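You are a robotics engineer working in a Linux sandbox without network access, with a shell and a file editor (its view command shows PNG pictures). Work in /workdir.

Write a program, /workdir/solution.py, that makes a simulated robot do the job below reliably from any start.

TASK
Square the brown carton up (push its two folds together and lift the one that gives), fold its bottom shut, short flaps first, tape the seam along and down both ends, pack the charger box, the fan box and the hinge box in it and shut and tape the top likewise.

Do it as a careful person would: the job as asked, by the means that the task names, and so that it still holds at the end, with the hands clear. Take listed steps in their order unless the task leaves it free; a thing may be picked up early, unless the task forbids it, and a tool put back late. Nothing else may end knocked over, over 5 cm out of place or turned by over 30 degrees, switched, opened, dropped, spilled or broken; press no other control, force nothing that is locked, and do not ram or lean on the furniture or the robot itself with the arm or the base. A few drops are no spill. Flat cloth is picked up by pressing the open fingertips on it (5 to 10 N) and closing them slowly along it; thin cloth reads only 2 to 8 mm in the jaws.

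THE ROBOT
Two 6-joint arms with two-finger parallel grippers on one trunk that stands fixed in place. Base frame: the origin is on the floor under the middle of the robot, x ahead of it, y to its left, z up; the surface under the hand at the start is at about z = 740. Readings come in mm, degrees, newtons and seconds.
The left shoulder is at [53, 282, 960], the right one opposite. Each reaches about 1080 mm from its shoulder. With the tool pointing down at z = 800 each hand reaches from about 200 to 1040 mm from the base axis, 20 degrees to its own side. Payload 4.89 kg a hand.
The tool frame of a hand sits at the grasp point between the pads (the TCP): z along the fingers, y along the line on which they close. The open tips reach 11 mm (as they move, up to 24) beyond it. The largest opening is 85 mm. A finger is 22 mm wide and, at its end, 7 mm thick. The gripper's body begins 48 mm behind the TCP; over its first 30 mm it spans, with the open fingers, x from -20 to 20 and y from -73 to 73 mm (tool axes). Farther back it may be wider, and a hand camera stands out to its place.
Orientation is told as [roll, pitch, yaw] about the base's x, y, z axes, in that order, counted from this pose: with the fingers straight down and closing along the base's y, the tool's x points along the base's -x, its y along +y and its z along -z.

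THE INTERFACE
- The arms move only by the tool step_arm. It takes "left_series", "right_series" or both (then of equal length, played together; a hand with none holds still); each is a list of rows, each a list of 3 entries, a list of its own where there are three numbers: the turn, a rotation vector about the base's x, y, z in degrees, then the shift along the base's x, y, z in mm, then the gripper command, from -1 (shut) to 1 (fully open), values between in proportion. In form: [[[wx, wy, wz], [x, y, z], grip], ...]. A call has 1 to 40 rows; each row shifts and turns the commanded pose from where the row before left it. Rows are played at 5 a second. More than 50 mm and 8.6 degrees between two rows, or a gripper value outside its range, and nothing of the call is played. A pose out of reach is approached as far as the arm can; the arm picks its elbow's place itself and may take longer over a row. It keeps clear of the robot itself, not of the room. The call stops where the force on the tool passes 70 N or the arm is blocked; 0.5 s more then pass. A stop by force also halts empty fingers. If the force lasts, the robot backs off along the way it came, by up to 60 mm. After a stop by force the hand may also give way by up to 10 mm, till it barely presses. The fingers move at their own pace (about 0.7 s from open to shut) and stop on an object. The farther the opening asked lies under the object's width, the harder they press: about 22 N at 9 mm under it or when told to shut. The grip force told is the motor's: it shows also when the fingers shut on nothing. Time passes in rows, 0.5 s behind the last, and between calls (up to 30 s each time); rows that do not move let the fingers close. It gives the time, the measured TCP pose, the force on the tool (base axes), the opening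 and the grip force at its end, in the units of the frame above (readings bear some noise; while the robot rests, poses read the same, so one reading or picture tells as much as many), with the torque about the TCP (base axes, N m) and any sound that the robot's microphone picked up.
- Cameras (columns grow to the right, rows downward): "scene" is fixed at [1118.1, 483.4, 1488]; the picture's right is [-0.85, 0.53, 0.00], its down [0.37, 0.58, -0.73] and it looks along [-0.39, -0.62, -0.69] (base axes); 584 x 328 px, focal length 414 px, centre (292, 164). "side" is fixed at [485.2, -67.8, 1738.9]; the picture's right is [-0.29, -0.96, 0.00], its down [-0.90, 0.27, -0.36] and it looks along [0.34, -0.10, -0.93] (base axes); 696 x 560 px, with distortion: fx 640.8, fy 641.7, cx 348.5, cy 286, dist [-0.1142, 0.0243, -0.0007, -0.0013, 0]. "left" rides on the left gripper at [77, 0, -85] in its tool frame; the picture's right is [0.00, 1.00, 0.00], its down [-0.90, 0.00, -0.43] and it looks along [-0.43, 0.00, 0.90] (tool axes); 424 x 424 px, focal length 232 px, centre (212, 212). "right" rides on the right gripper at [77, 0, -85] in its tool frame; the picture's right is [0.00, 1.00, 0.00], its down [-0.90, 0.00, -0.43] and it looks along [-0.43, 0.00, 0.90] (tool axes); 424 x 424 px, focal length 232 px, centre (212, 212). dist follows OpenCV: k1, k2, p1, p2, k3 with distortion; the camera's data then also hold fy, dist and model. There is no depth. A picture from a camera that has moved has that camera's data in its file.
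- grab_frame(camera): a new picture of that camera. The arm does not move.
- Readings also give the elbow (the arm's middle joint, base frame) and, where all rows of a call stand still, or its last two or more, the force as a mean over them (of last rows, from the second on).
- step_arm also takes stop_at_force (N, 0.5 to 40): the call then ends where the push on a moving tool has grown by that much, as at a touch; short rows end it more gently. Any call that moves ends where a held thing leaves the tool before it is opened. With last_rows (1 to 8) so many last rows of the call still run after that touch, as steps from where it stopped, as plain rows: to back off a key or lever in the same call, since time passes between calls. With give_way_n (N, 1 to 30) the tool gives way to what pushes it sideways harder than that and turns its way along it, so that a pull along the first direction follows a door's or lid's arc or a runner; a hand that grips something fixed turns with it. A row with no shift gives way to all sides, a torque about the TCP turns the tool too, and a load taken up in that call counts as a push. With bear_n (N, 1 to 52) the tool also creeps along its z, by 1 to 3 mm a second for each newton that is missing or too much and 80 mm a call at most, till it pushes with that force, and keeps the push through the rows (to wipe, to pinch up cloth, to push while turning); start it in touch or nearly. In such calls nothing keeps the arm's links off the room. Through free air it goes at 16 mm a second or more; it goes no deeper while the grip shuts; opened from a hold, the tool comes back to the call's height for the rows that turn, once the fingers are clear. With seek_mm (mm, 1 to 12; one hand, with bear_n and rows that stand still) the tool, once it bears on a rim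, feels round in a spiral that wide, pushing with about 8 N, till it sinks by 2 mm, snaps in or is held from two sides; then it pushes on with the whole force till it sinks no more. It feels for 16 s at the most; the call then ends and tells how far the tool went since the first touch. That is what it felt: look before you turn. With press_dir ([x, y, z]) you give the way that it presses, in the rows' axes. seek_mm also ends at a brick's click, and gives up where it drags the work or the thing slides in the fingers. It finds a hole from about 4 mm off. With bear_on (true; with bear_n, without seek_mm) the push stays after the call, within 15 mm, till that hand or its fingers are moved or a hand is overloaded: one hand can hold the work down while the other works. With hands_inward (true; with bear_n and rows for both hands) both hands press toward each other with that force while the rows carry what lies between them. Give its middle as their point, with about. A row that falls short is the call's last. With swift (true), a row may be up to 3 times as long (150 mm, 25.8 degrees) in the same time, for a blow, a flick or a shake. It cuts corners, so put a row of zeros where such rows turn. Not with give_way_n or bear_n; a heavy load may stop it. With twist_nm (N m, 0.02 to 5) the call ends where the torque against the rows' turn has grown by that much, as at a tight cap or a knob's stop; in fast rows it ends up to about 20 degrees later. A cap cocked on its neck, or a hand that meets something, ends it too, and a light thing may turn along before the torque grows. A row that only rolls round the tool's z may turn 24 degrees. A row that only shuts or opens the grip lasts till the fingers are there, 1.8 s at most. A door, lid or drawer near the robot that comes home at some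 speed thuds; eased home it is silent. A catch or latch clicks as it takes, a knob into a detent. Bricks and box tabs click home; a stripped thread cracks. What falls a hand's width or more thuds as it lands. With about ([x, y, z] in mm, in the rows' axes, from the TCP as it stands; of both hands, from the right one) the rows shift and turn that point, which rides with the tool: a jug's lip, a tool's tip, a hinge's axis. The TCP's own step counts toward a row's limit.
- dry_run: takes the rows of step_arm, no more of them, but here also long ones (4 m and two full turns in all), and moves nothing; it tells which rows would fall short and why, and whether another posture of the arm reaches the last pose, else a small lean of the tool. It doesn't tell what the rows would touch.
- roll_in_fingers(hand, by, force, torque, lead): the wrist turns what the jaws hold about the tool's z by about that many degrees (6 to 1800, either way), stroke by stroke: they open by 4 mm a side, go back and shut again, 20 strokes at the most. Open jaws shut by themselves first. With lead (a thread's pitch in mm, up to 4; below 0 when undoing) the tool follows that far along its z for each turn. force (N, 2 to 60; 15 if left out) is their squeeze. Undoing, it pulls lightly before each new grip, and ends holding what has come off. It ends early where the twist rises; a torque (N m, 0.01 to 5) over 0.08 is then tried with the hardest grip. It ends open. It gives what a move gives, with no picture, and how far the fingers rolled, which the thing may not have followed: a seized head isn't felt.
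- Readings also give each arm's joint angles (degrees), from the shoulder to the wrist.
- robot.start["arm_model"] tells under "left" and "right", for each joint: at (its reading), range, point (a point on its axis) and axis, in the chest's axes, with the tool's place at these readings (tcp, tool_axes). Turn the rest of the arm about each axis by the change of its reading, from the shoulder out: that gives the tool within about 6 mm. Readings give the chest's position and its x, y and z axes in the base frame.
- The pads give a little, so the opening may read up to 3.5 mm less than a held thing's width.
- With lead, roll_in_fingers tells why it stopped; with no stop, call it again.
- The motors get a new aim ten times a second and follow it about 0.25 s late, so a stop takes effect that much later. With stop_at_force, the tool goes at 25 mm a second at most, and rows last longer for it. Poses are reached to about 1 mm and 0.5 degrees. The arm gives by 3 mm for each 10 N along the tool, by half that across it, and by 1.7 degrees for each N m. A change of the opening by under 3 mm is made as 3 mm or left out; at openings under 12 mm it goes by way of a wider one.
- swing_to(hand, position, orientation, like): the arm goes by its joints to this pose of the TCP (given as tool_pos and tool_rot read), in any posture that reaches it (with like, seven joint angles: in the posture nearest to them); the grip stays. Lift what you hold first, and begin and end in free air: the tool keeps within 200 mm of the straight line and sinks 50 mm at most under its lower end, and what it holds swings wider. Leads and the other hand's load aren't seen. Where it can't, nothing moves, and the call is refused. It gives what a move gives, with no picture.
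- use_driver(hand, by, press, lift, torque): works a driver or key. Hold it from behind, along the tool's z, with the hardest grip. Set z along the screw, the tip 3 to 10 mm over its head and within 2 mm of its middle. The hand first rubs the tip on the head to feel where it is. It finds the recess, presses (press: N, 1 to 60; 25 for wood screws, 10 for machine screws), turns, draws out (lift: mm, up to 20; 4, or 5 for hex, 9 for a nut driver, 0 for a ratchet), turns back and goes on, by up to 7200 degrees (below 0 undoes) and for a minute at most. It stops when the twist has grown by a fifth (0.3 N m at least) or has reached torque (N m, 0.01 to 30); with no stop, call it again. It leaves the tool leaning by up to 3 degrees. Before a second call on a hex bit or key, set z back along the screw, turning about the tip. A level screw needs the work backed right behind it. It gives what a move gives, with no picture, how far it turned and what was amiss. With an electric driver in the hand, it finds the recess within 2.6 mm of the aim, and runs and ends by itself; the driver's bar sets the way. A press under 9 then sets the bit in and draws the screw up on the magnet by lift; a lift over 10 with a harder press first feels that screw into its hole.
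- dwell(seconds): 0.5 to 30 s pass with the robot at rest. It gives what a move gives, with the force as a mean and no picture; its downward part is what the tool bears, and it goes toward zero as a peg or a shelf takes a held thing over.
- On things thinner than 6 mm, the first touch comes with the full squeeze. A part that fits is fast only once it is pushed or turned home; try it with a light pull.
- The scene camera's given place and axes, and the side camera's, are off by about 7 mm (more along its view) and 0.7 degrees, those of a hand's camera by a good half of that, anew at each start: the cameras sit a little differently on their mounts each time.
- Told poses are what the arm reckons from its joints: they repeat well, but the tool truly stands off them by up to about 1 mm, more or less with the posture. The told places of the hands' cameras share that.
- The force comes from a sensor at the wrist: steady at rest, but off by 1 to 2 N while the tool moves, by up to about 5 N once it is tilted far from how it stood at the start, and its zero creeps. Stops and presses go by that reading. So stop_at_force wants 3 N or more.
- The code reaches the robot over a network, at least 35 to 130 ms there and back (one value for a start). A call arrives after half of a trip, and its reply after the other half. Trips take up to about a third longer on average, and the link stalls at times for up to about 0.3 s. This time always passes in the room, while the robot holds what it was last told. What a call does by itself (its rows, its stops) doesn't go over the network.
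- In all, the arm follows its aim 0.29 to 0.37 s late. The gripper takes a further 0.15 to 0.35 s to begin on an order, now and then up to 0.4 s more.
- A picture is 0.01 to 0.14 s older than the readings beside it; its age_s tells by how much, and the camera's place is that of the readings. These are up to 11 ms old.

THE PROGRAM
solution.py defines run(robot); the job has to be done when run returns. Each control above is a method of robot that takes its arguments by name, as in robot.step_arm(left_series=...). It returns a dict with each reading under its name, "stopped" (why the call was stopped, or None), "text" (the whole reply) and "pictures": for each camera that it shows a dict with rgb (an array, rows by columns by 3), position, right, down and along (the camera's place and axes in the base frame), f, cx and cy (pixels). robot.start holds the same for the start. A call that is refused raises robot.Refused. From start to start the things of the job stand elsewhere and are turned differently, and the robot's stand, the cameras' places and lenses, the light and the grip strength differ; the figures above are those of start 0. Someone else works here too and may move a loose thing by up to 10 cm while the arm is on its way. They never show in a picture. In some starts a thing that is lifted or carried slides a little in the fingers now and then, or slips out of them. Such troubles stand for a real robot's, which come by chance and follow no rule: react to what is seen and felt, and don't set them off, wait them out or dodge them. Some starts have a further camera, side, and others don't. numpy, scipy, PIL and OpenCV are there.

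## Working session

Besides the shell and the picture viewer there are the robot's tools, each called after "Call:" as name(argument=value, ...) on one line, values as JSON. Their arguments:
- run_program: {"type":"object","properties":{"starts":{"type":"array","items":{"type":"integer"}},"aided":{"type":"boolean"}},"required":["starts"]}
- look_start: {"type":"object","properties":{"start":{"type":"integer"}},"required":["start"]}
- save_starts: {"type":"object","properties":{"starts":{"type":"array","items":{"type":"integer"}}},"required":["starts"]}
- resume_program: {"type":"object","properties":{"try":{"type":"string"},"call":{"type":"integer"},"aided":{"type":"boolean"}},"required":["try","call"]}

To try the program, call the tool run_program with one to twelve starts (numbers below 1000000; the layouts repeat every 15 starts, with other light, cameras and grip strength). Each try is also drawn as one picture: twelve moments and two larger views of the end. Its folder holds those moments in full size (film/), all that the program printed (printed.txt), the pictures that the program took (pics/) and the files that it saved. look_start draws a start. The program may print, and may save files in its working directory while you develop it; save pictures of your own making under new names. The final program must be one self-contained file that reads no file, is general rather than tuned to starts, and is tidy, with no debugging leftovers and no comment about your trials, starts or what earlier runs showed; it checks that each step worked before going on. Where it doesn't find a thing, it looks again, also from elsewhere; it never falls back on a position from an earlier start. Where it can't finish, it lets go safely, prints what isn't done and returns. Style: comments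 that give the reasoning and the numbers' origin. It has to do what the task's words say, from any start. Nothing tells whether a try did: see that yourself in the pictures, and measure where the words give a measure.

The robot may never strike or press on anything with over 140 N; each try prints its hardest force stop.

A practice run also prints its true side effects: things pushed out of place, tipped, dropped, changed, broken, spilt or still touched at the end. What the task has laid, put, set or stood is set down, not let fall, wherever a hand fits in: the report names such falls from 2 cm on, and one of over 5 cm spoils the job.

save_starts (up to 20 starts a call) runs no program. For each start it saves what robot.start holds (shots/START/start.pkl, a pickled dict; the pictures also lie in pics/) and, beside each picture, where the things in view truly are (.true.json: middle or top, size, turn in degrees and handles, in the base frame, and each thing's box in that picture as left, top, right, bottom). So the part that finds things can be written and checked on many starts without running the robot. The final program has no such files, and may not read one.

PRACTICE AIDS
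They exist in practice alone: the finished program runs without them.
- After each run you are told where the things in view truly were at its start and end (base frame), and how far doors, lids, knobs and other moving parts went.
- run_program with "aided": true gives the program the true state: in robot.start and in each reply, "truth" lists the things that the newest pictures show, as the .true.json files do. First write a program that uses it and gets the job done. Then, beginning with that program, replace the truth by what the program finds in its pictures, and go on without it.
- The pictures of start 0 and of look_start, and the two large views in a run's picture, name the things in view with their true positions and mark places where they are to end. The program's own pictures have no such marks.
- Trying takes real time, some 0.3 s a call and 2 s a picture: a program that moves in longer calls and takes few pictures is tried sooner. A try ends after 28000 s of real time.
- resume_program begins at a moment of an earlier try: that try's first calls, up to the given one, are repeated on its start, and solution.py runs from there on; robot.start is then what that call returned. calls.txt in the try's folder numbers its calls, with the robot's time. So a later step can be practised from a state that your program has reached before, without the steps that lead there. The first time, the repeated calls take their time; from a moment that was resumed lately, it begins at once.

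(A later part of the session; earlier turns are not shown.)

```bash
cd /workdir; cat src/f_poses.py src/g_bench.py
```

```text
# ---------------------------------------------------------------- poses at the carton
# Each takes `middle`, the middle of the carton's walls with x along it (pointing to the robot's right) and y across
# it (away from the robot).

CLASP_GAP = 60.0


def clasping(hand, middle, pitch, half):
    """Two spread fingertips on an end wall, `half` from the middle, pitched about the carton's length.

    At pitch 0 they point down, below 0 away from the robot.  Leaning in by 25 degrees keeps the body of
    the gripper off the flaps.
    """
    inward = X if hand == 'left' else -X
    axes = tool_axes(tilted(tilted(-Z, -Y, pitch), inward, 25), -inward)
    return middle @ Pose.placing(vec(-11, 0, tip_length(CLASP_GAP)), -inward * half, axes)


def folding(middle, hinge, axes, angle, radius, gap=SHUT):
    """A fingertip on the outer face of the flap at `hinge`, bent in by `angle`, at `radius` from its crease.

    Of an open hand it is the finger on the flap's side.
    """
    outward = np.sign(hinge[0]) * X if abs(hinge[0]) > LONG / 2 else np.sign(hinge[1]) * Y
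    face = tilted(outward, Z, angle)
    aside, thick = (np.sign(axes[:, 1] @ outward) * (gap / 2 + 3.5), 3.5) if gap else (0, 7)
    stand_off = BOARD / 2 + 11 * abs(axes[:, 0] @ face) + thick * abs(axes[:, 1] @ face)
    tip = hinge + tilted(Z, -outward, angle) * radius + face * stand_off
    return middle @ Pose.placing(vec(0, aside, tip_length(gap)), tip, axes)


def short_flap(hand, middle, angle, radius):
    """The left hand, shut, leans well out; the right one is open, so that it comes to rest on both short flaps."""
    if hand == 'left':
        return folding(middle, vec(-HALF_LONG + BOARD / 2, -20, SHORT_HINGE), tool_axes(tilted(-Z, X, 38), -X), angle, radius)
    return folding(middle, vec(HALF_LONG - BOARD / 2, -32, SHORT_HINGE), tool_axes(-Z, -Y), angle, radius, OPEN)


def tucking(hand, middle, angle):
    """A shut hand on its short flap.  Half way it leans out, off the other hand; deep in it stands upright, off the crease."""
    outward = -X if hand == 'left' else X
    axes = tool_axes(tilted(-Z, -outward, np.interp(angle, (0, 70, 110, 150), (0, 18, 18, 4))), outward)
    return folding(middle, outward * (HALF_LONG - BOARD / 2) + SHORT_HINGE * Z, axes, angle, np.interp(angle, (0, 90), (60, 52)))


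def long_flap(hand, middle, angle, radius):
    """The left hand takes the far flap and the right one the near flap, each leaning away from the other."""
    if hand == 'left':
        away = unit(Y - X)
        return folding(middle, vec(0, HALF_WIDE - BOARD / 2, LONG_HINGE), tool_axes(tilted(-Z, -away, 45), away), angle, radius)
    return folding(middle, vec(0, -HALF_WIDE + BOARD / 2, LONG_HINGE), tool_axes(tilted(-Z, Y, 20), -Y), angle, radius)


HOLD_GAP = 66.0


def holding_down(middle):
    """The left hand with a finger on each long flap, leaning out of the gun's way.  Farther left, the roller's push would tip the carton."""
    return middle @ Pose.placing(vec(11, 0, tip_length(HOLD_GAP)), vec(-20, 0, RIM), tool_axes(tilted(-Z, X, 30), -X))


def gun_in_hand(slant=47.0, ahead=35.0, up=3.0):
    """The gun's frame in the tool's: its length is `slant` off the fingers, which hold it at (ahead, 0, up)."""
    length = tilted(Z, X, slant)
    return Pose.placing(vec(ahead, 0, up), np.zeros(3), np.column_stack([length, -Y, np.cross(length, -Y)]))


def on_handle(gun):
    """The right hand on the gun that lies on the bench."""
    return gun @ (gun_in_hand().inverse() + GUN_MIDDLE * Z)


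def brought_round(gun, first_yaw):
    """How the gun is to lie between the jaws.

    The room's wall can be as near as y = -795.  Where the forearm would come near that, or the wrist's roll to its
    end, the hand comes turned and the jaws bring the gun round, by at most 20 degrees from `first_yaw`.
    """
    neck = 64 * X
    guns = [Pose.placing(neck, gun.at(neck), turn(Z, gun.yaw + off)) for off in (0, -5, 5, -10, 10, -15, 15, -20, 20)
            if abs(gun.yaw + off - first_yaw) < max(21, abs(gun.yaw - first_yaw) + 1)]
    guns = [gun for gun in guns if reaches('right', on_handle(gun), on_handle(gun) - 70 * on_handle(gun).R[:, 2])]
    if not guns:
        raise Trouble('the tape gun is out of reach')
    return max(guns, key=lambda gun: min(-715, forearm_end(on_handle(gun))[1]))


def off_wall(pose):
    """Higher up, things stand out from that wall, so there the right forearm keeps another 30 mm from it."""
    return pose + Y * max(0, -685 - forearm_end(pose)[1]) if joints_for('right', pose) is not None else pose


def backed_off(pose):
    return off_wall(pose + (50 * Z - 70 * pose.R[:, 2]))


def rolling(middle, held, point, rise):
    """The roller's middle at a point by the seam, with the handle `rise` degrees up from the left."""
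    length, side = -tilted(-X, Z, rise), tilted(Z, X, rise)
    gun = Pose.placing(ROLLER, point, np.column_stack([length, side, np.cross(length, side)]))
    return middle @ gun @ held.inverse()


def on_box(foot, size, side=1):
    """The upright right hand across a box, with the tips 9 mm over its foot and the camera toward `side` of its length."""
    return foot @ Pose(vec(0, 0, 9 + tip_length(size[1])), tool_axes(-Z, side * X))


def dragging(point):
    """The left hand's shut tips on a far point.  Leaning away from the shoulder gains 150 mm of reach.

    The camera is on top, but 15 degrees aside: right on top the wrist's roll is at its end.
    """
    away = unit((point - SHOULDER * (1, -1, 1)) * (1, 1, 0))
    axes = tool_axes(tilted(-Z, away, 45), Z) @ turn(Z, 15)
    return Pose.placing(vec(-11, -7 * np.sign(axes[2, 1]), tip_length(SHUT)), point, axes)


# ---------------------------------------------------------------- the job

HIGH = 1045.0                       # at this height the fingertips clear the carton on its flaps, 994 high
PARKED = {'left': Pose(vec(600, 130, HIGH), tool_axes(-Z, -X)), 'right': Pose(vec(600, -500, HIGH), tool_axes(-Z, -X))}
TRIES = 3


class Bench:
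    """What the robot knows of the bench and how it finds out."""

    def __init__(self, robot):
        self.robot, self.arms = robot, Arms(robot)
        self.lens = {}              # hand: (shift, colour cast) of its camera
        self.boxes = {}             # name: pose, of the boxes that lie on the bench
        self.carton = self.gun = self.gun_yaw = self.last_view = None
        self.stance = None          # None while the carton is flat
        self.put_down = None        # how to put down what the right hand holds
        self.attempt = 0            # how often the step at hand has failed
        self.row = None             # y of the row in which the boxes lie at first
        self.edge = self.back = None    # x of the bench's front edge and of the leaflet that stands behind the work

    def picture(self, hand):
        return self.robot.grab_frame(camera=hand)['pictures'][hand]

    def look(self, hand, pose=None, **other):
        """A picture from the hand as it stands, or from `pose` while the other hand goes where `other` says."""
        if pose is not None:
            self.arms.travel(**{hand: pose}, **other)
        self.arms.settle(*([hand, *other] if pose is not None else []))
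        self.last_view = View(self.picture(hand), *self.lens[hand])
        return self.last_view

    def rise(self, *hands):
        """Takes the hands straight up to the height at which they can travel."""
        low = {hand: Z * (HIGH - self.arms.aim[hand].p[2]) for hand in hands if self.arms.aim[hand].p[2] < HIGH - 5}
        if low:
            self.arms.shift(**low)

    def find(self, name, shape, hand, poses, view=None, **limits):
        """Searches the view at hand and then those from one pose after the other."""
        for pose in ([None] if view else []) + [pose for pose in poses if reaches(hand, pose)]:
            found, agreement = search_bench(view if pose is None else self.look(hand, pose), shape, **limits)
            if agreement > SURE[shape.colour]:
                return found
        raise Trouble(f'the {name} is not to be seen')

    def close_in(self, name, shape, pose, hover):
        """Takes the right hand to hover(pose) and looks, again and again till the thing is where it was expected."""
        for _ in range(TRIES + 1):
            view = self.look('right', hover(pose))
            expected, pose = pose, self.find(name, shape, 'right', self.overviews(pose.p[1]), view)
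            if np.linalg.norm(pose.p - expected.p) < 12 and abs(wrap(pose.yaw - expected.yaw, shape.period)) < 8:
                return Pose.level(*pose.p[:2], expected.yaw + wrap(pose.yaw - expected.yaw, shape.period))
        raise Trouble(f'the {name} does not keep its place')

    def overviews(self, y):
        return [off_wall(watching(vec(x, y + aside, TABLE), 520, 19)) for x, aside in ((765, 0), (765, 110), (765, -90), (860, 0), (680, 0))]

    def find_flat(self, view=None):
        self.carton = self.find('flat carton', FLAT, 'right', self.overviews(-340), view, yaws=range(-140, -39, 10))

    def find_box(self, name, view=None):
        self.boxes[name] = self.find(name, box_shape(name, BOX_SIZE[name]), 'left', self.overviews(20), view)

    def survey(self):
        """Calibrates both hand cameras and finds all the things from above."""
        poses = {'left': self.overviews(20)[0], 'right': self.overviews(-430)[0]}
        self.arms.settle(*HANDS)
        self.arms.travel(**poses)
        self.arms.settle(*HANDS)
        views = {}
        for hand in HANDS:
            picture = self.picture(hand)
            self.lens[hand] = camera_shift([picture, self.robot.start['pictures'][hand]]), View(picture).cast
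            views[hand] = View(picture, *self.lens[hand])
        self.edge = step_along_x(views['right'], (545, -600), (720, -150))
        self.back = step_along_x(views['right'], (self.edge + 320, -450), (self.edge + 480, -150))
        self.find_flat(views['right'])
        self.gun = self.find('tape gun', GUN, 'right', self.overviews(-560), views['right'])
        self.gun_yaw = self.gun.yaw
        for name in BOX_SIZE:
            self.find_box(name, views['left'])
        self.row = np.mean([box.p[1] for box in self.boxes.values()])

    def obstacles(self):
        """Points round everything on the bench that the carton must not be put on."""
        points = [outline_points(pose, -BOX_SIZE[name][:2] / 2, BOX_SIZE[name][:2] / 2) for name, pose in self.boxes.items()]
        points += [outline_points(self.gun, (-56, -11), (250, 11)), outline_points(self.gun, (85, -30), (175, 80))]
        return np.vstack(points + [np.linspace((self.back, -500, TABLE), (self.back, -60, TABLE), 45)])

    def middle(self):
        return self.carton + self.stance.depth * Z

    def carton_in(self, view, stance, skew=0.0):
        if stance == PACKING:       # the boxes in it are not brown
            view = view.without(self.carton.at(cuboid((-64, -34, 0), (64, 34, CEILING))))
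        return fit_carton(view, stance, self.carton, skew)

    def see_carton(self, *stances, held=False, skew=0.0):
        """Looks at the carton from above and takes the stance that agrees best; gives the skew.

        The left hand gets out of the way unless it holds the flaps.  The lying tube is seen from farther
        in front, since only its mouth shows the skew.
        """
        self.rise(*HANDS[held:])
        for distance, slant, yaw in ((340, 14, 0), (400, 24, 20), (420, 20, 0), (340, 14, 0)):
            top = vec(*self.carton.p[:2].clip((650, -400), (850, -120)), TABLE + stances[0].depth + stances[0].height - 40)
            above = watching(top, distance, slant + 20 * (stances[0] == TUBE), yaw + 35 * held)
            view = self.look('right', above, **({} if held else {'left': PARKED['left']}))
            fits = [(*self.carton_in(view, stance, skew), stance) for stance in stances]
            pose, found_skew, agreement, stance = max(fits, key=lambda fit: fit[2])
            moved = np.linalg.norm(pose.p - self.carton.p)
            if agreement > 0.6:
                self.carton = Pose.level(*pose.p[:2], wrap(pose.yaw + 60, 180) - 60)
            if agreement > SURE['brown'] and moved < 70:
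                self.stance = stance
                return found_skew
        raise Trouble('the carton is not as it should be')
```

```bash
cd /workdir; cat src/h_square.py src/i_turn.py
```

```text
MOST_SKEW = 16.0                    # from here the clasp and the short flaps bring the walls square


class Squaring(Bench):
    """From the flat carton to a square tube that lies with the bottom's flaps toward the robot."""

    def turning_spot(self):
        """Where the carton is tipped: both arms reach all through the quarter turn at x 725 to 760 and yaw -80."""
        points = self.obstacles()
        spots = [Pose.level(np.clip(self.edge + 105, 725, 760), y, -80) for y in range(-250, -331, -10)]
        return max(spots, key=lambda spot: min(20, clearance(points, spot, (-HALF_LONG, -135), (HALF_LONG, 135)),
                                               clearance(points, spot, (-165, -45), (165, 45))))

    def opening_room(self, flat, points, goal):
        """The least clearance for opening the flat carton where it lies, and how far along it the tube is to go."""
        slide = float(np.clip(flat.local(goal.p)[0] - LONG / 2, 0, 130))
        return min(clearance(points, flat, (0, -ON_FLAPS), (LONG + WIDE, ON_FLAPS)) + 10,
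                   clearance(points, flat, (-32, -20), (LONG + WIDE + 36, 20)),                 # the two fingers
                   clearance(points, flat, (slide - 45, -ON_FLAPS), (LONG, ON_FLAPS))), slide   # the overbent wall

    def opening_place(self):
        """The best pose for the flat carton that it can be slid to without pushing anything."""
        points, goal, flat = self.obstacles(), self.turning_spot(), self.carton

        def cost(place):
            room, slide = self.opening_room(place, points, goal)
            tube = place.at((slide + LONG / 2, 0, 0))
            return (8 * max(0, 12 - room) + 1.5 * abs(place.yaw + 80) + 0.5 * abs(tube[0] - goal.p[0] - 10)
                    + 0.5 * abs(tube[1] - goal.p[1]) + 0.05 * np.linalg.norm(place.p - flat.p)
                    + 1000 * (not reaches('left', self.finger('left', place, -9, 0), self.finger('left', place, -9, 70))))

        def pushes(place):
            gaps = [clearance(points, pose, (0, -ON_FLAPS), (LONG + WIDE, ON_FLAPS)) for pose in self.sliding(flat, place)]
            return max(0, min(gaps[0], 4) - min(gaps))

        places = [Pose.level(x, y, yaw) for x in np.arange(self.edge + 70, 801, 10) for y in range(-260, -19, 10)
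                  for yaw in range(-92, -67, 4)]
        best = min(sorted(places, key=cost)[:150], key=lambda place: cost(place) + 8 * pushes(place))
        return flat if cost(flat) < cost(best) + 15 else best

    @staticmethod
    def sliding(start, goal):
        """The flat carton's poses on its way, with its middle on a straight line."""
        middle = vec((LONG + WIDE) / 2, 0, 0)
        return [Pose.placing(middle, point, turn(Z, yaw))
                for point, yaw in zip(np.linspace(start.at(middle), goal.at(middle), 9), np.linspace(start.yaw, goal.yaw, 9))]

    @staticmethod
    def finger(hand, flat, along, height, lean=4.5):
        """Shut fingers `height` over the bench, with the edge of their tips that faces the flat carton at `along`.

        Both point a little to the right.  So they push on the ends of the long walls, and the folds give from
        15 N on; upright they meet the corners of the short walls, which need 25 N or jam.
        """
        outward = -X if hand == 'left' else X
        axes = turn(Y, -lean) @ tool_axes(tilted(-Z, Y, 15), outward)
        height += 22 * cos_sin(lean)[1] * (hand == 'left')
        return flat @ Pose.placing(vec(-11, 0, tip_length(SHUT)), vec(along, 0, height), axes)

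    def slide_flat(self, goal):
        """Drags the flat carton under two fingertips: their rubber holds it better than the bench does."""
        def fingers(height):
            return {'left': self.finger('left', self.carton, 70, height, 30), 'right': self.finger('right', self.carton, 290, height, 0)}

        arms = self.arms
        arms.gap = dict.fromkeys(HANDS, SHUT)
        arms.travel(**fingers(75))
        arms.approach(**fingers(18))
        arms.move(**fingers(18), still=6, bear_n=6, press_dir=[0, 0, -1])
        grips = {hand: self.carton.inverse() @ arms.aim[hand] for hand in HANDS}
        arms.move(**{hand: [pose @ grips[hand] for pose in self.sliding(self.carton, goal)] for hand in HANDS},
                  step=12, swing=3, bear_n=6, press_dir=[0, 0, -1])
        arms.shift(left=60 * Z, right=60 * Z)
        self.carton = goal

    def lay_out(self):
        """Leaves the flat carton, freshly seen, where both of its folds are free and within reach."""
        for _ in range(TRIES):
            goal = self.opening_place()
            if goal is not self.carton:
                self.slide_flat(goal)
            self.rise('left')
            over = watching(self.carton.at((LONG / 2 + WIDE / 2, 0, 0)), 330, 10, self.carton.yaw + 90)
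            self.find_flat(self.look('right', over, left=PARKED['left']))
            if np.linalg.norm(self.carton.p - goal.p) < 10 and abs(self.carton.yaw - goal.yaw) < 4:
                return

    def take_between(self):
        """Sets a finger on the bench beside each fold and closes in; gives the heights at which they met the bench."""
        arms, flat, floor = self.arms, self.carton, {}
        arms.gap = dict.fromkeys(HANDS, SHUT)
        start = {'left': self.finger('left', flat, -9, 0), 'right': self.finger('right', flat, LONG + WIDE + 13, 0)}
        arms.travel(**{hand: start[hand] + 70 * Z for hand in HANDS})
        arms.approach(touch=6, **{hand: start[hand] + 7 * Z for hand in HANDS})
        for hand in HANDS:
            if not arms.move(**{hand: start[hand] - 8 * Z}, step=2, touch=4) or arms.aim[hand].p[2] > start[hand].p[2] + 4.5:
                raise Trouble('a finger did not come down on the bench beside the fold')
            floor[hand] = arms.aim[hand].p[2] - start[hand].p[2]
        arms.shift(right=1.5 * Z)
        if not arms.shift(right=-45 * flat.R[:, 0], step=3, touch=8):
            raise Trouble('the flat carton is not between the fingers')
        self.carton = flat - 9 * flat.R[:, 0]
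        return floor

    def open_tube(self):
        """Pushes the folds together and lifts the right one as it gives; gives the pose of the left fold.

        The right fold swings about the crease of the long wall that lies on the bench.  Until it is well up the
        finger aims inside that arc: the two arms together push with 1.3 N for each mm of that squeeze.
        """
        def on_fold(frame, angle, squeeze=0.0):
            c, s = cos_sin(angle)
            return self.finger('right', frame, LONG + WIDE * c - squeeze, floor['right'] + WIDE * s - 3.5, np.interp(angle, (15, 40), (4.5, 0)))

        def stop(frame, lean):
            return self.finger('left', frame, 0, floor['left'], lean)

        slide = self.opening_room(self.carton, self.obstacles(), self.turning_spot())[1]
        floor = self.take_between()
        arms, flat, along, squeeze = self.arms, self.carton, self.carton.R[:, 0], 23 + 4 * self.attempt
        self.stance, self.carton = TUBE, flat + (LONG / 2 + 60) * along
        arms.move(left=[stop(flat, 4.5)] * 3, right=[on_fold(flat, angle, squeeze) for angle in (2.7, 6, 12)], step=3)
        arms.move(right=[on_fold(flat, 25, 11), on_fold(flat, 40, 4)], step=8, still=2)
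        if arms.force('right') @ along > 21:            # opened, it pushes back with 10 N here; as a plate, with 30
            arms.move(right=[on_fold(flat, 25), on_fold(flat, 10), on_fold(flat, 2, -8)], step=10)
            raise Trouble('the folds do not give')
        course = [(flat + share * slide * along, angle, lean) for angle, lean, share in ((55, 7, 0.3), (70, 12, 0.7), (80, 18, 1))]
        arms.move(left=[stop(frame, lean) for frame, _, lean in course], right=[on_fold(frame, angle) for frame, angle, _ in course], step=10, swing=4)
        flat = course[-1][0]
        arms.move(right=[on_fold(flat, angle) for angle in (65, 50, 35, 25)] + [on_fold(flat, 15, -2)], step=20)
        arms.move(left=[arms.aim['left'] + (20 * Z - 8 * along), arms.aim['left'] + (150 * Z - 18 * along)],
                  right=[arms.aim['right'], arms.aim['right'] + (30 * Z + 25 * along)])
        return flat

    def overbend(self, flat):
        """A crease keeps 0.6 of its deepest bend, so the walls go over to their stop at 135 degrees to stay square.

        Meanwhile the left hand, in the mouth of the tube, pins the lowest flap to the bench.
        """
        arms, across = self.arms, flat.R[:, 1]
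        arms.gap, self.carton = {'left': 40, 'right': SHUT}, flat + LONG / 2 * flat.R[:, 0]
        axes = tool_axes(tilted(-Z, Y, 45), -Y)
        pin = flat @ Pose.placing(vec(11, 0, tip_length(40)), vec(130, -112, BOARD), axes)
        arms.travel(left=pin + (150 * Z - 70 * across))
        arms.move(left=pin + (20 * Z - 40 * across))
        arms.approach(left=pin + 7 * Z)
        if not arms.move(left=pin - 8 * Z, step=2, touch=6) or arms.aim['left'].p[2] > pin.p[2] + 5:
            raise Trouble('the tube has not opened')
        arms.shift(left=-4 * Z)

        def on_wall(angle):
            c, s = cos_sin(angle)
            radius, face = np.interp(angle, (75, 110), (146, 130)), BOARD * (angle > 75)
            return self.finger('right', flat, LONG + radius * c + face * s, radius * s - face * c + 2.5, 0)

        arms.move(right=[on_wall(angle) for angle in range(15, 126, 10)], step=20)
        arms.move(right=[on_wall(angle) for angle in (130, 135, 140)], step=2, touch=4)
        arms.note(self.robot.dwell(seconds=10))
        arms.move(right=[on_wall(angle) for angle in range(125, 64, -10)], step=20)
        arms.move(left=[arms.aim['left'] + 10 * Z, arms.aim['left'] + (40 * Z - 70 * across)],
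                  right=[arms.aim['right'] + 25 * flat.R[:, 0], arms.aim['right'] + (60 * Z + 40 * flat.R[:, 0])])

    def square_up(self):
        skew = 90 if self.stance is None else self.see_carton(TUBE, skew=50)
        if skew > 70:
            if self.attempt:
                self.stance = None
                self.find_flat()
            self.lay_out()
            self.overbend(self.open_tube())
        elif skew > MOST_SKEW:
            flat = self.carton - (LONG + WIDE * cos_sin(skew)[1]) / 2 * self.carton.R[:, 0]
            self.arms.travel(right=self.finger('right', flat, LONG + WIDE + 15, 200, 0))
            self.arms.approach(right=self.finger('right', flat, LONG + WIDE + 15, 45, 0))
            self.overbend(flat)
        if abs(self.see_carton(TUBE)) > MOST_SKEW:
            raise Trouble('the tube is not square')


class Turning(Squaring):
    """Tips and carries the carton between both hands, which press on its end walls."""

    either = None                   # the two stances that the carton may be in, till a quarter turn has been looked at

    def clasp_move(self, course, **options):
        """Moves both hands through (middle, pitch, half) triples."""
        return self.arms.move(**{hand: [clasping(hand, *point) for point in course] for hand in HANDS}, **options)

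    @staticmethod
    def hover(carton):
        """Over both ends at the height for travel or, if the right arm falls short of that, a little nearer and more across."""
        for ease in range(7):
            hover = Pose.level(carton.p[0] - 6 * ease, carton.p[1], carton.yaw - 3 * ease, HIGH - 25), -28, 165
            if joints_for('right', clasping('right', *hover)) is not None:
                break
        return hover

    def come_to_clasp(self, pitch):
        middle = self.middle()
        self.arms.gap = dict.fromkeys(HANDS, CLASP_GAP)
        self.arms.travel(**{hand: clasping(hand, *self.hover(self.carton)) for hand in HANDS})
        if self.clasp_move([(middle + 70 * Z, (pitch - 28) / 2, 160), (middle + 15 * Z, pitch, 140), (middle, pitch, 128)], touch=14):
            raise Trouble('something is in the way beside the carton')

    def clasp(self, pitch):
        """Closes in till the walls are pressed with 7 to 12 N, some ten times the empty carton's weight."""
        middle, arms = self.middle(), self.arms
        self.clasp_move([(middle, pitch, 126)])
        arms.settle(*HANDS)
        before = arms.force('right') - arms.force('left')
        for half in HALF_LONG - vec(3.5, 5, 6.5, 8):
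            self.clasp_move([(middle, pitch, half)], step=6, still=2)
            if (arms.force('right') - arms.force('left') - before) @ middle.R[:, 0] / 2 > 7:
                return half
        raise Trouble('the carton is not between the hands')

    def set_down(self, goal, pitch, half):
        """Lowers the carton from 8 mm up till it touches, and loosens the hands."""
        self.carton = goal
        self.clasp_move([(self.middle() - 6 * Z, pitch, half)], step=2, touch=5)
        height = np.mean([self.arms.aim[hand].p[2] - clasping(hand, self.middle(), pitch, half).p[2] for hand in HANDS])
        self.clasp_move([(self.middle() + height * Z, pitch, 126)], step=6)

    def tip(self):
        """A quarter turn, the upper side away from the robot.  The arms allow pitches from -60 to 30."""
        half, start, goal, tipped = self.clasp(-60), self.carton, self.turning_spot(), self.stance.tipped()
        course = []
        for share in np.linspace(0, 1, 16):
            c, s = cos_sin(90 * share)
            height = TABLE + self.stance.depth * c + tipped.depth * s + 8       # its lowest edge stays 8 mm up
            course.append((Pose.level(*(start.p + (goal.p - start.p) * share)[:2],
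                                      start.yaw + (goal.yaw - start.yaw) * share, height), 90 * share - 60, half))
        self.clasp_move(course, step=20, swing=6.5)
        self.stance = tipped
        self.set_down(goal, 30, half)

    def carry(self, goal, lift):
        half, depth = self.clasp(-20), self.stance.depth
        course = [(Pose.level(*place), -20, half) for place in
                  np.linspace((*self.carton.p[:2], self.carton.yaw, TABLE + depth + lift), (*goal.p[:2], goal.yaw, TABLE + depth + lift), 8)]
        self.clasp_move(course + [(goal + (depth + 8) * Z, -20, half)], step=20, swing=6)
        self.set_down(goal, -20, half)

    def leave_clasp(self):
        self.clasp_move([(self.middle() + 20 * Z, -20, 150), self.hover(self.carton)])

    def working_spot(self):
        """Where the flaps are folded and taped.  The seam runs aslant, so that the gun gets down both ends."""
        points, near = self.obstacles(), max(715, self.edge + 115)
        spots = [Pose.level(x, y, yaw) for x in np.arange(near, 786, 10) for y in range(-220, -281, -10) for yaw in (-38, -42, -46)]
        spots = [spot for spot in spots if reaches('left', *(tucking('left', spot + self.stance.depth * Z, angle) for angle in (0, 100, 160)))
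                 and self.hover(spot)[0].p[0] == spot.p[0]]
        return max(spots, key=lambda spot: 6 * min(20, clearance(points, spot, (-HALF_LONG, -HALF_WIDE), (HALF_LONG, HALF_WIDE)))
                   - 0.5 * (spot.p[0] - near) - 0.5 * abs(spot.p[1] + 230) - abs(spot.yaw + 42))

    def tip_to(self, stance):
        """Tips the carton at the turning spot, and looks after each quarter turn, till it rests as wanted."""
        if self.attempt:
            self.see_carton(*self.either or [self.stance])
        for _ in range(2 + TRIES):
            self.either = None
            if self.stance == stance:
                return
            spot = self.turning_spot()
            if np.linalg.norm(self.carton.p - spot.p) > 60 or abs(self.carton.yaw - spot.yaw) > 15:
                self.come_to_clasp(-20)
                self.carry(spot, 45)
            else:
                self.come_to_clasp(-60)
            self.either = self.stance.tipped(), self.stance
            self.tip()
            self.leave_clasp()
            self.see_carton(*self.either)
        raise Trouble('the carton does not go over')

    def bring_to_work(self, lift):
        spot = self.working_spot()
        self.come_to_clasp(-20)
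        self.carry(spot, lift)
        self.leave_clasp()
        self.see_carton(self.stance)
        if np.linalg.norm(self.carton.p - spot.p) > 25 or abs(self.carton.yaw - spot.yaw) > 8:
            raise Trouble('the carton has not come along')

    def stand_bottom_up(self):
        self.tip_to(TUBE.tipped())
        self.bring_to_work(45)

    def turn_over(self):
        self.tip_to(PACKING)
```

```bash
cd /workdir; cat src/j_fold.py src/k_tape.py src/z_run.py
```

```text
class Folding(Turning):
    """Shuts the upper end of the standing carton.  A flap takes about 4 N, and springs half way back."""

    def come_beside(self, poses):
        """Brings hands from above to these poses, beside upright flaps."""
        arms = self.arms
        arms.shift(**{hand: Z * max(0, pose.p[2] + 50 - arms.aim[hand].p[2]) for hand, pose in poses.items()})
        arms.travel(**{hand: pose + 50 * Z for hand, pose in poses.items()})
        arms.approach(**poses)

    def tuck_short_flaps(self):
        """In the empty tube they can be bent right in, and then stay level by themselves."""
        arms, middle = self.arms, self.middle()

        def tuck(angles, **options):
            return arms.move(**{hand: [tucking(hand, middle, angle) for angle in angles] for hand in HANDS}, **options)

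        arms.gap = dict.fromkeys(HANDS, SHUT)
        self.come_beside({hand: tucking(hand, middle, -18) for hand in HANDS})
        tuck(range(0, 141, 10), step=10)
        tuck((150, 160 + 5 * self.attempt), step=4, touch=6)
        arms.note(self.robot.dwell(seconds=5))
        tuck(range(140, 59, -20), step=20)

    def hold_short_flaps(self):
        """Folds both at once, so that the pushes cancel; the right hand's two fingers end on one flap each."""
        arms, middle = self.arms, self.middle()
        arms.gap = {'left': SHUT, 'right': OPEN}
        self.come_beside({hand: short_flap(hand, middle, -15, 62) for hand in HANDS})
        # The left flap leads, and its finger slides toward the crease to make room.
        course = ((0, 63, 0), (22, 63, 20), (45, 63, 40), (70, 50, 50), (90, 35, 60), (92, 35, 78), (92, 35, 97))
        arms.move(left=[short_flap('left', middle, angle, radius) for angle, radius, _ in course],
                  right=[short_flap('right', middle, angle, 65) for _, _, angle in course], step=8)

    def bend_long_flaps(self, hands, angles, **options):
        return self.arms.move(**{hand: [long_flap(hand, self.middle(), angle, 58) for angle in angles] for hand in hands}, **options)

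    def fold_long_flaps(self, *hands):
        self.arms.shift(**{hand: -100 * self.arms.aim[hand].R[:, 2] for hand in hands})
        self.arms.gap.update(dict.fromkeys(hands, SHUT))
        self.come_beside({hand: long_flap(hand, self.middle(), -22, 62) for hand in hands})
        if self.bend_long_flaps(hands, range(-10, 51, 10), step=5, touch=14):
            raise Trouble('a long flap jams')
        self.bend_long_flaps(hands, (60, 70, 80, 92), step=8)

    def keep_pressing(self, pose):
        """The left hand bears down at this pose, and goes on doing so whatever the right one does."""
        self.arms.move(left=pose - 2 * Z, still=8, bear_n=15, press_dir=[0, 0, -1], bear_on=True)

    def release_long_flaps(self):
        """They spring half way back, which still keeps the short flaps down."""
        self.bend_long_flaps(HANDS, (75, 60, 45), step=15)
        self.arms.shift(left=50 * Z, right=Z * (HIGH - self.arms.aim['right'].p[2]))

    def see_top(self):
        self.see_carton(self.stance.with_top(True, ajar=True), self.stance.with_top(True), self.stance.with_top(False))

    def hold_down(self):
        """The left hand comes down on both long flaps; its height and a picture tell that they are shut.

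        Half open, their edges are 48 mm apart, so the hand comes wide open and narrows once they are well down.
        """
        if not self.stance.shut[1]:
            raise Trouble('the long flaps stand up')
        arms, hold = self.arms, holding_down(self.middle())
        arms.gap['left'] = OPEN
        arms.travel(left=hold + 75 * Z, right=PARKED['right'])
        arms.move(left=hold + 14 * Z, step=8)
        arms.gap['left'] = HOLD_GAP
        arms.move(left=hold + 3 * Z, step=3)
        self.keep_pressing(hold)
        if abs(arms.pose('left').p[2] - hold.p[2]) > 7:
            raise Trouble('the flaps do not come down')
        self.see_carton(self.stance.with_top(True), held=True)
        if abs(self.carton.local(hold.p)[1]) > 14:
            raise Trouble('the fingers are not on one flap each')

    def fold(self):
        """Short flaps, long flaps; it ends with the left hand holding them."""
        if self.attempt:
            self.see_top()
        if not self.stance.shut[1]:
            if self.stance.shut[0]:
                self.hold_short_flaps()
                for hand in HANDS:
                    self.fold_long_flaps(hand)
            else:                   # the empty tube stands on its flaps, which a push from one side would bend
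                self.tuck_short_flaps()
                self.fold_long_flaps(*HANDS)
            self.release_long_flaps()
            self.see_top()
        self.hold_down()


STAGE = vec(650, -425, 1165)        # here the hand can swing the gun right round
GUN_LEVEL = Pose(STAGE, turn(Z, 10) @ gun_in_hand().R.T)
TAIL = 44.0                         # how far down the ends the roller goes: the tape then reaches half way down


def roller_push(normal):
    """The tape sticks from about 4.5 N on.  An end wall gets little more, so as not to tip the carton."""
    return 6.5 + 3.5 * normal[2]


def give(tool, point, force):
    """How far a point in tool axes gives to a force on it: 0.25 mm for each N and 1.7 degrees for each N m, as the task says."""
    lever = tool.R @ point
    return 0.25 * force + np.cross(np.radians(1.7) * np.cross(lever / 1000, force), lever)


class Taping(Folding):
    """Works the tape gun with the right hand while the left one holds the flaps down."""

    gun_place = None                # where the gun was taken from, till it is back there
    laid = False                    # whether the strip for the seam at hand has been laid

    def see_gun_in_hand(self):
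        """The gun sinks between the pads till its handle meets the palm, so its pose is taken from its hub's outline."""
        view = self.look('right')
        found, agreement = view.fit(view.likenesses('red')[0], lambda k: [(view.tool @ gun_in_hand(*k[:3])).at(HUB + k[3] * Y)],
                                    (44, 35, 2, 0), (2, 3, 2, 2))       # the last one takes up the camera's error in aim
        return gun_in_hand(*found[:3]) if agreement > 0.85 and 16 < self.arms.opening('right') < 27 else None

    def grip_gun(self, grasp, put_down):
        arms, self.put_down = self.arms, put_down
        arms.move(right=grasp - 70 * grasp.R[:, 2], step=15)
        arms.approach(right=grasp)
        arms.grip(SHUT)
        if not arms.holding:
            raise Trouble('the fingers have missed the tape gun')

    def turn_gun_over(self, gun):
        """Lifts the gun by the end of its handle till it hangs, turns it round and lays it down with its nose trailing.

        It swings between the pads by its weight, and is 290 mm long from there.
        """
        def hand(x, z, lean=0, camera_side=-X):
            return Pose(vec(x, -540, TABLE + z), tool_axes(tilted(-Z, X, lean), camera_side))

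        def lay_down():
            for camera_side in (X, -X):
                arms.travel(right=hand(740, 400, 0, camera_side), swing=5)
            arms.move(right=[hand(820, 330, 35), hand(800, 290, 35), hand(700, 255, 25), hand(620, 190, 10), hand(620, 55)], step=12, swing=4)
            self.set_gun_down(hand(620, GUN_MIDDLE))

        arms, gun = self.arms, brought_round(gun, gun.yaw)
        grasp = on_handle(gun) - 72 * gun.R[:, 0]
        arms.travel(right=backed_off(grasp) + 100 * Z)
        self.grip_gun(grasp, lay_down)
        arms.move(right=[grasp + 60 * Z, off_wall(grasp + 200 * Z), off_wall(grasp + 380 * Z)], step=15)
        lay_down()

    def take_gun(self):
        arms = self.arms
        arms.gap['right'] = OPEN
        self.rise('right')
        if self.attempt:
            overturned = overturned_gun(self.look('right', self.overviews(-520)[0]))
            if overturned:
                self.turn_gun_over(overturned)
                self.rise('right')
            self.gun = self.find('tape gun', GUN, 'right', self.overviews(-520))
        self.gun = self.close_in('tape gun', GUN, self.gun, lambda gun: backed_off(on_handle(brought_round(gun, self.gun_yaw))))
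        gun = brought_round(self.gun, self.gun_yaw)
        grasp = on_handle(gun)
        self.grip_gun(grasp, self.put_gun_back)
        self.gun_place = self.gun_place or gun
        opening = arms.opening('right')
        arms.move(right=grasp + 60 * Z, step=10)
        if abs(arms.opening('right') - opening) > 2.5:
            self.set_gun_down(grasp)
            raise Trouble('the tape gun has rolled between the pads')
        arms.move(right=[off_wall(grasp + 100 * Z), off_wall(grasp + 200 * Z)], step=30)
        arms.travel(right=GUN_LEVEL, step=30)

    def set_gun_down(self, lying):
        """Lowers the gun till it touches, near the hand's pose `lying`, and takes the hand off it."""
        arms = self.arms
        arms.move(right=lying - 12 * Z, step=2, touch=4)
        arms.grip(65)
        arms.move(right=[arms.aim['right'] - 70 * lying.R[:, 2], backed_off(arms.aim['right'])], step=25)

    def put_gun_back(self):
        arms, place = self.arms, self.gun_place
        arms.travel(right=GUN_LEVEL)
        lying = (place + GUN_MIDDLE * Z) @ (self.see_gun_in_hand() or gun_in_hand()).inverse()
        arms.travel(right=off_wall(lying + 200 * Z), step=30)
        arms.move(right=[off_wall(lying + 100 * Z), lying + 30 * Z], step=30)
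        self.set_gun_down(lying)
        self.gun = self.find('tape gun', GUN, 'right', self.overviews(-560), self.look('right'))
        if np.linalg.norm(self.gun.p - place.p) > 25 or abs(wrap(self.gun.yaw - place.yaw)) > 8:
            raise Trouble('the tape gun is not back in its place')
        self.gun_place = None

    def lay_tape(self):
        """One strip: up the right end, along the seam and down the left end.  Tells whether it was heard to unroll on both ends."""
        arms, middle = self.arms, self.middle()
        rises, idle = (17, 60, 105), []
        for rise in rises:          # what the sensor reads with the gun in free air depends on its tilt
            arms.travel(right=Pose(STAGE, rolling(middle, gun_in_hand(), Z, rise).R))
            arms.settle()
            idle.append(arms.force('right'))
        held, error, pulled = gun_in_hand(), 6 * X, []

        def look_at_gun():
            nonlocal held
            held = self.see_gun_in_hand()
            if held is None:
                raise Trouble('the tape gun is not well in the hand')

        def roll(*touches):
            poses = [rolling(middle, held, point + ROLLER_RADIUS * normal + error, rise) for point, normal, rise in touches]
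            arms.move(right=[pose - give(pose, held.at(ROLLER), middle.R @ normal * roller_push(normal))
                             for pose, (_, normal, _) in zip(poses, touches)], step=8, swing=4, still=3)

        def press(point, normal, rise):
            """Rolls on to a point of the card, and corrects the carton's place till the roller presses as it should."""
            outward, wanted = middle.R @ normal, roller_push(normal)
            for _ in range(12):
                roll((point, normal, rise))
                force = arms.force('right') - [np.interp(rise, rises, part) for part in np.transpose(idle)]
                if not normal[2] and force[2] > 5:      # it rides on the edge, not on the end wall
                    error[:] += 3 * normal
                elif 0.85 * wanted < force @ outward < wanted + 2:
                    return
                else:
                    error[:] += normal * np.clip((force @ outward - wanted) * give(arms.aim['right'], held.at(ROLLER), outward) @ outward, -4, 4)
            raise Trouble('the roller does not find the carton')

        def along_seam(*stations):
            """The gun may have slid in the fingers on the way, so at the last station it is looked at again."""
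            for along, rise in stations:
                press(vec(along, 0, RIM), Z, rise)
            look_at_gun()
            press(vec(along, 0, RIM), Z, rise)

        def round_edge(side, angles, rises):
            roll(*[(vec(side * HALF_LONG, 0, RIM), tilted(side * X, Z, angle), rise) for angle, rise in zip(angles, rises)])

        def along_end(side, depths, rise):
            press(vec(side * HALF_LONG, 0, RIM - depths[0]), side * X, rise)
            arms.heard = ''
            for depth in depths[1:]:
                press(vec(side * HALF_LONG, 0, RIM - depth), side * X, rise)
            pulled.append('rip' in arms.heard)

        arms.travel(right=rolling(middle, held, vec(HALF_LONG + 32, 0, RIM + 70), 105))
        look_at_gun()
        arms.move(right=[rolling(middle, held, vec(HALF_LONG + 28, 0, RIM + height), 105) for height in (50, -TAIL)], step=25)
        along_end(1, (TAIL, 28, 10), 105)
        round_edge(1, (0, 30, 60, 90), (105, 105, 100, 92))
        along_seam((103, 88), (80, 85), (55, 85))
        self.make_way()
        along_seam((55, 85), (10, 85), (-40, 70), (-100, 40))
        error[0] -= 9               # the left end is not felt yet, so the roller goes wide round its edge
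        round_edge(-1, (90, 60, 30, 0), (33, 27, 21, 17))
        along_end(-1, (9, 26, TAIL), 17)
        # Drawn off, the strip parts at the blade.
        arms.move(right=[rolling(middle, held, vec(-150, 0, RIM - TAIL), 25), rolling(middle, held, vec(-220, 0, RIM - 30), 60)], step=15, swing=6)
        clear = rolling(middle, held, vec(-200, -130, RIM + 60), 75)
        arms.move(right=[clear, Pose(STAGE, clear.R)], step=35)
        return all(pulled)

    def make_way(self):
        """A third of the seam keeps the flaps down, so the left hand can go to the far one's crease."""
        arms, middle = self.arms, self.middle()
        aside = long_flap('left', middle, 90, 18)
        arms.shift(left=35 * Z)
        arms.gap['left'] = SHUT
        arms.travel(left=aside + 35 * Z + 15 * middle.R[:, 1])
        arms.move(left=aside + 3 * Z, step=10)
        self.keep_pressing(aside)

    def seam_is_taped(self):
        """The tape is a much stronger orange than the card: it has about 0.5 less in log blue/green."""
        self.see_top()
        view = self.last_view
        seam, beside = (view.sample(view.chroma[..., 1], view.pixels(self.middle().at([(along, across, RIM) for along in range(-100, 101, 10)])))
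                        for across in (0, 50))
        return np.mean(seam < np.median(beside) - 0.15) > 0.8

    def tape(self):
        if self.attempt and not self.laid:
            self.see_top()
            self.hold_down()
        self.take_gun()
        if not self.laid:
            self.laid = self.lay_tape()
            self.arms.shift(left=40 * Z + 15 * self.middle().R[:, 1])
            self.rise('left')
            self.arms.travel(left=PARKED['left'])
        self.put_gun_back()
        laid, self.laid = self.laid, False
        if not (laid and self.seam_is_taped()):
            raise Trouble('the tape has not taken')


class Job(Packing):
    def steps(self):
        """The steps in their order.  Each can be begun again, with a fresh look, wherever it has failed."""
        return [('finding the things', self.survey), ('squaring the carton up', self.square_up),
                ('standing it bottom up', self.stand_bottom_up), ('folding the bottom', self.fold),
                ('taping the bottom', self.tape), ('turning the carton over', self.turn_over),
                *((f'packing the {name}', functools.partial(self.pack, name)) for name in BOX_SIZE),
                ('moving the packed carton', self.bring_back_to_work), ('folding the top', self.fold), ('taping the top', self.tape)]

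    def let_go(self):
        """Takes both hands off the work, back along their fingers and up, and puts down what is held."""
        arms = self.arms

        def lift_load():            # first, while the left hand may still keep the carton in place
            if arms.holding:
                arms.move(right=off_wall(arms.aim['right'] + Z * max(0, HIGH + 120 - arms.aim['right'].p[2])), step=25)

        def back_off():
            back = {hand: arms.aim[hand] - 100 * arms.aim[hand].R[:, 2] for hand in HANDS if arms.aim[hand].p[2] < HIGH - 5}
            if 'right' in back:
                back['right'] = off_wall(back['right'])
            arms.gap['left'] = max(arms.gap['left'], 20)        # shut fingers may have a flap between them
            if back:
                arms.move(**back, step=25)

        for move in (lift_load, back_off, lambda: self.rise(*HANDS), lambda: arms.travel(left=PARKED['left']),
                     lambda: arms.holding and self.put_down(), lambda: self.rise('right')):
            with contextlib.suppress(Trouble, self.robot.Refused):
                move()

    def do(self, name, step):
        for self.attempt in range(TRIES + 1):
            try:
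                step()
                return True
            except (Trouble, self.robot.Refused) as trouble:
                print(f'Trouble in {name}: {trouble}.')
                self.let_go()
        return False


def run(robot):
    job = Job(robot)
    steps = job.steps()
    while steps and job.do(*steps[0]):
        del steps[0]
    print('Not done: ' + ', '.join(name for name, _ in steps) + '.' if steps else 'The carton is packed, shut and taped.')
```

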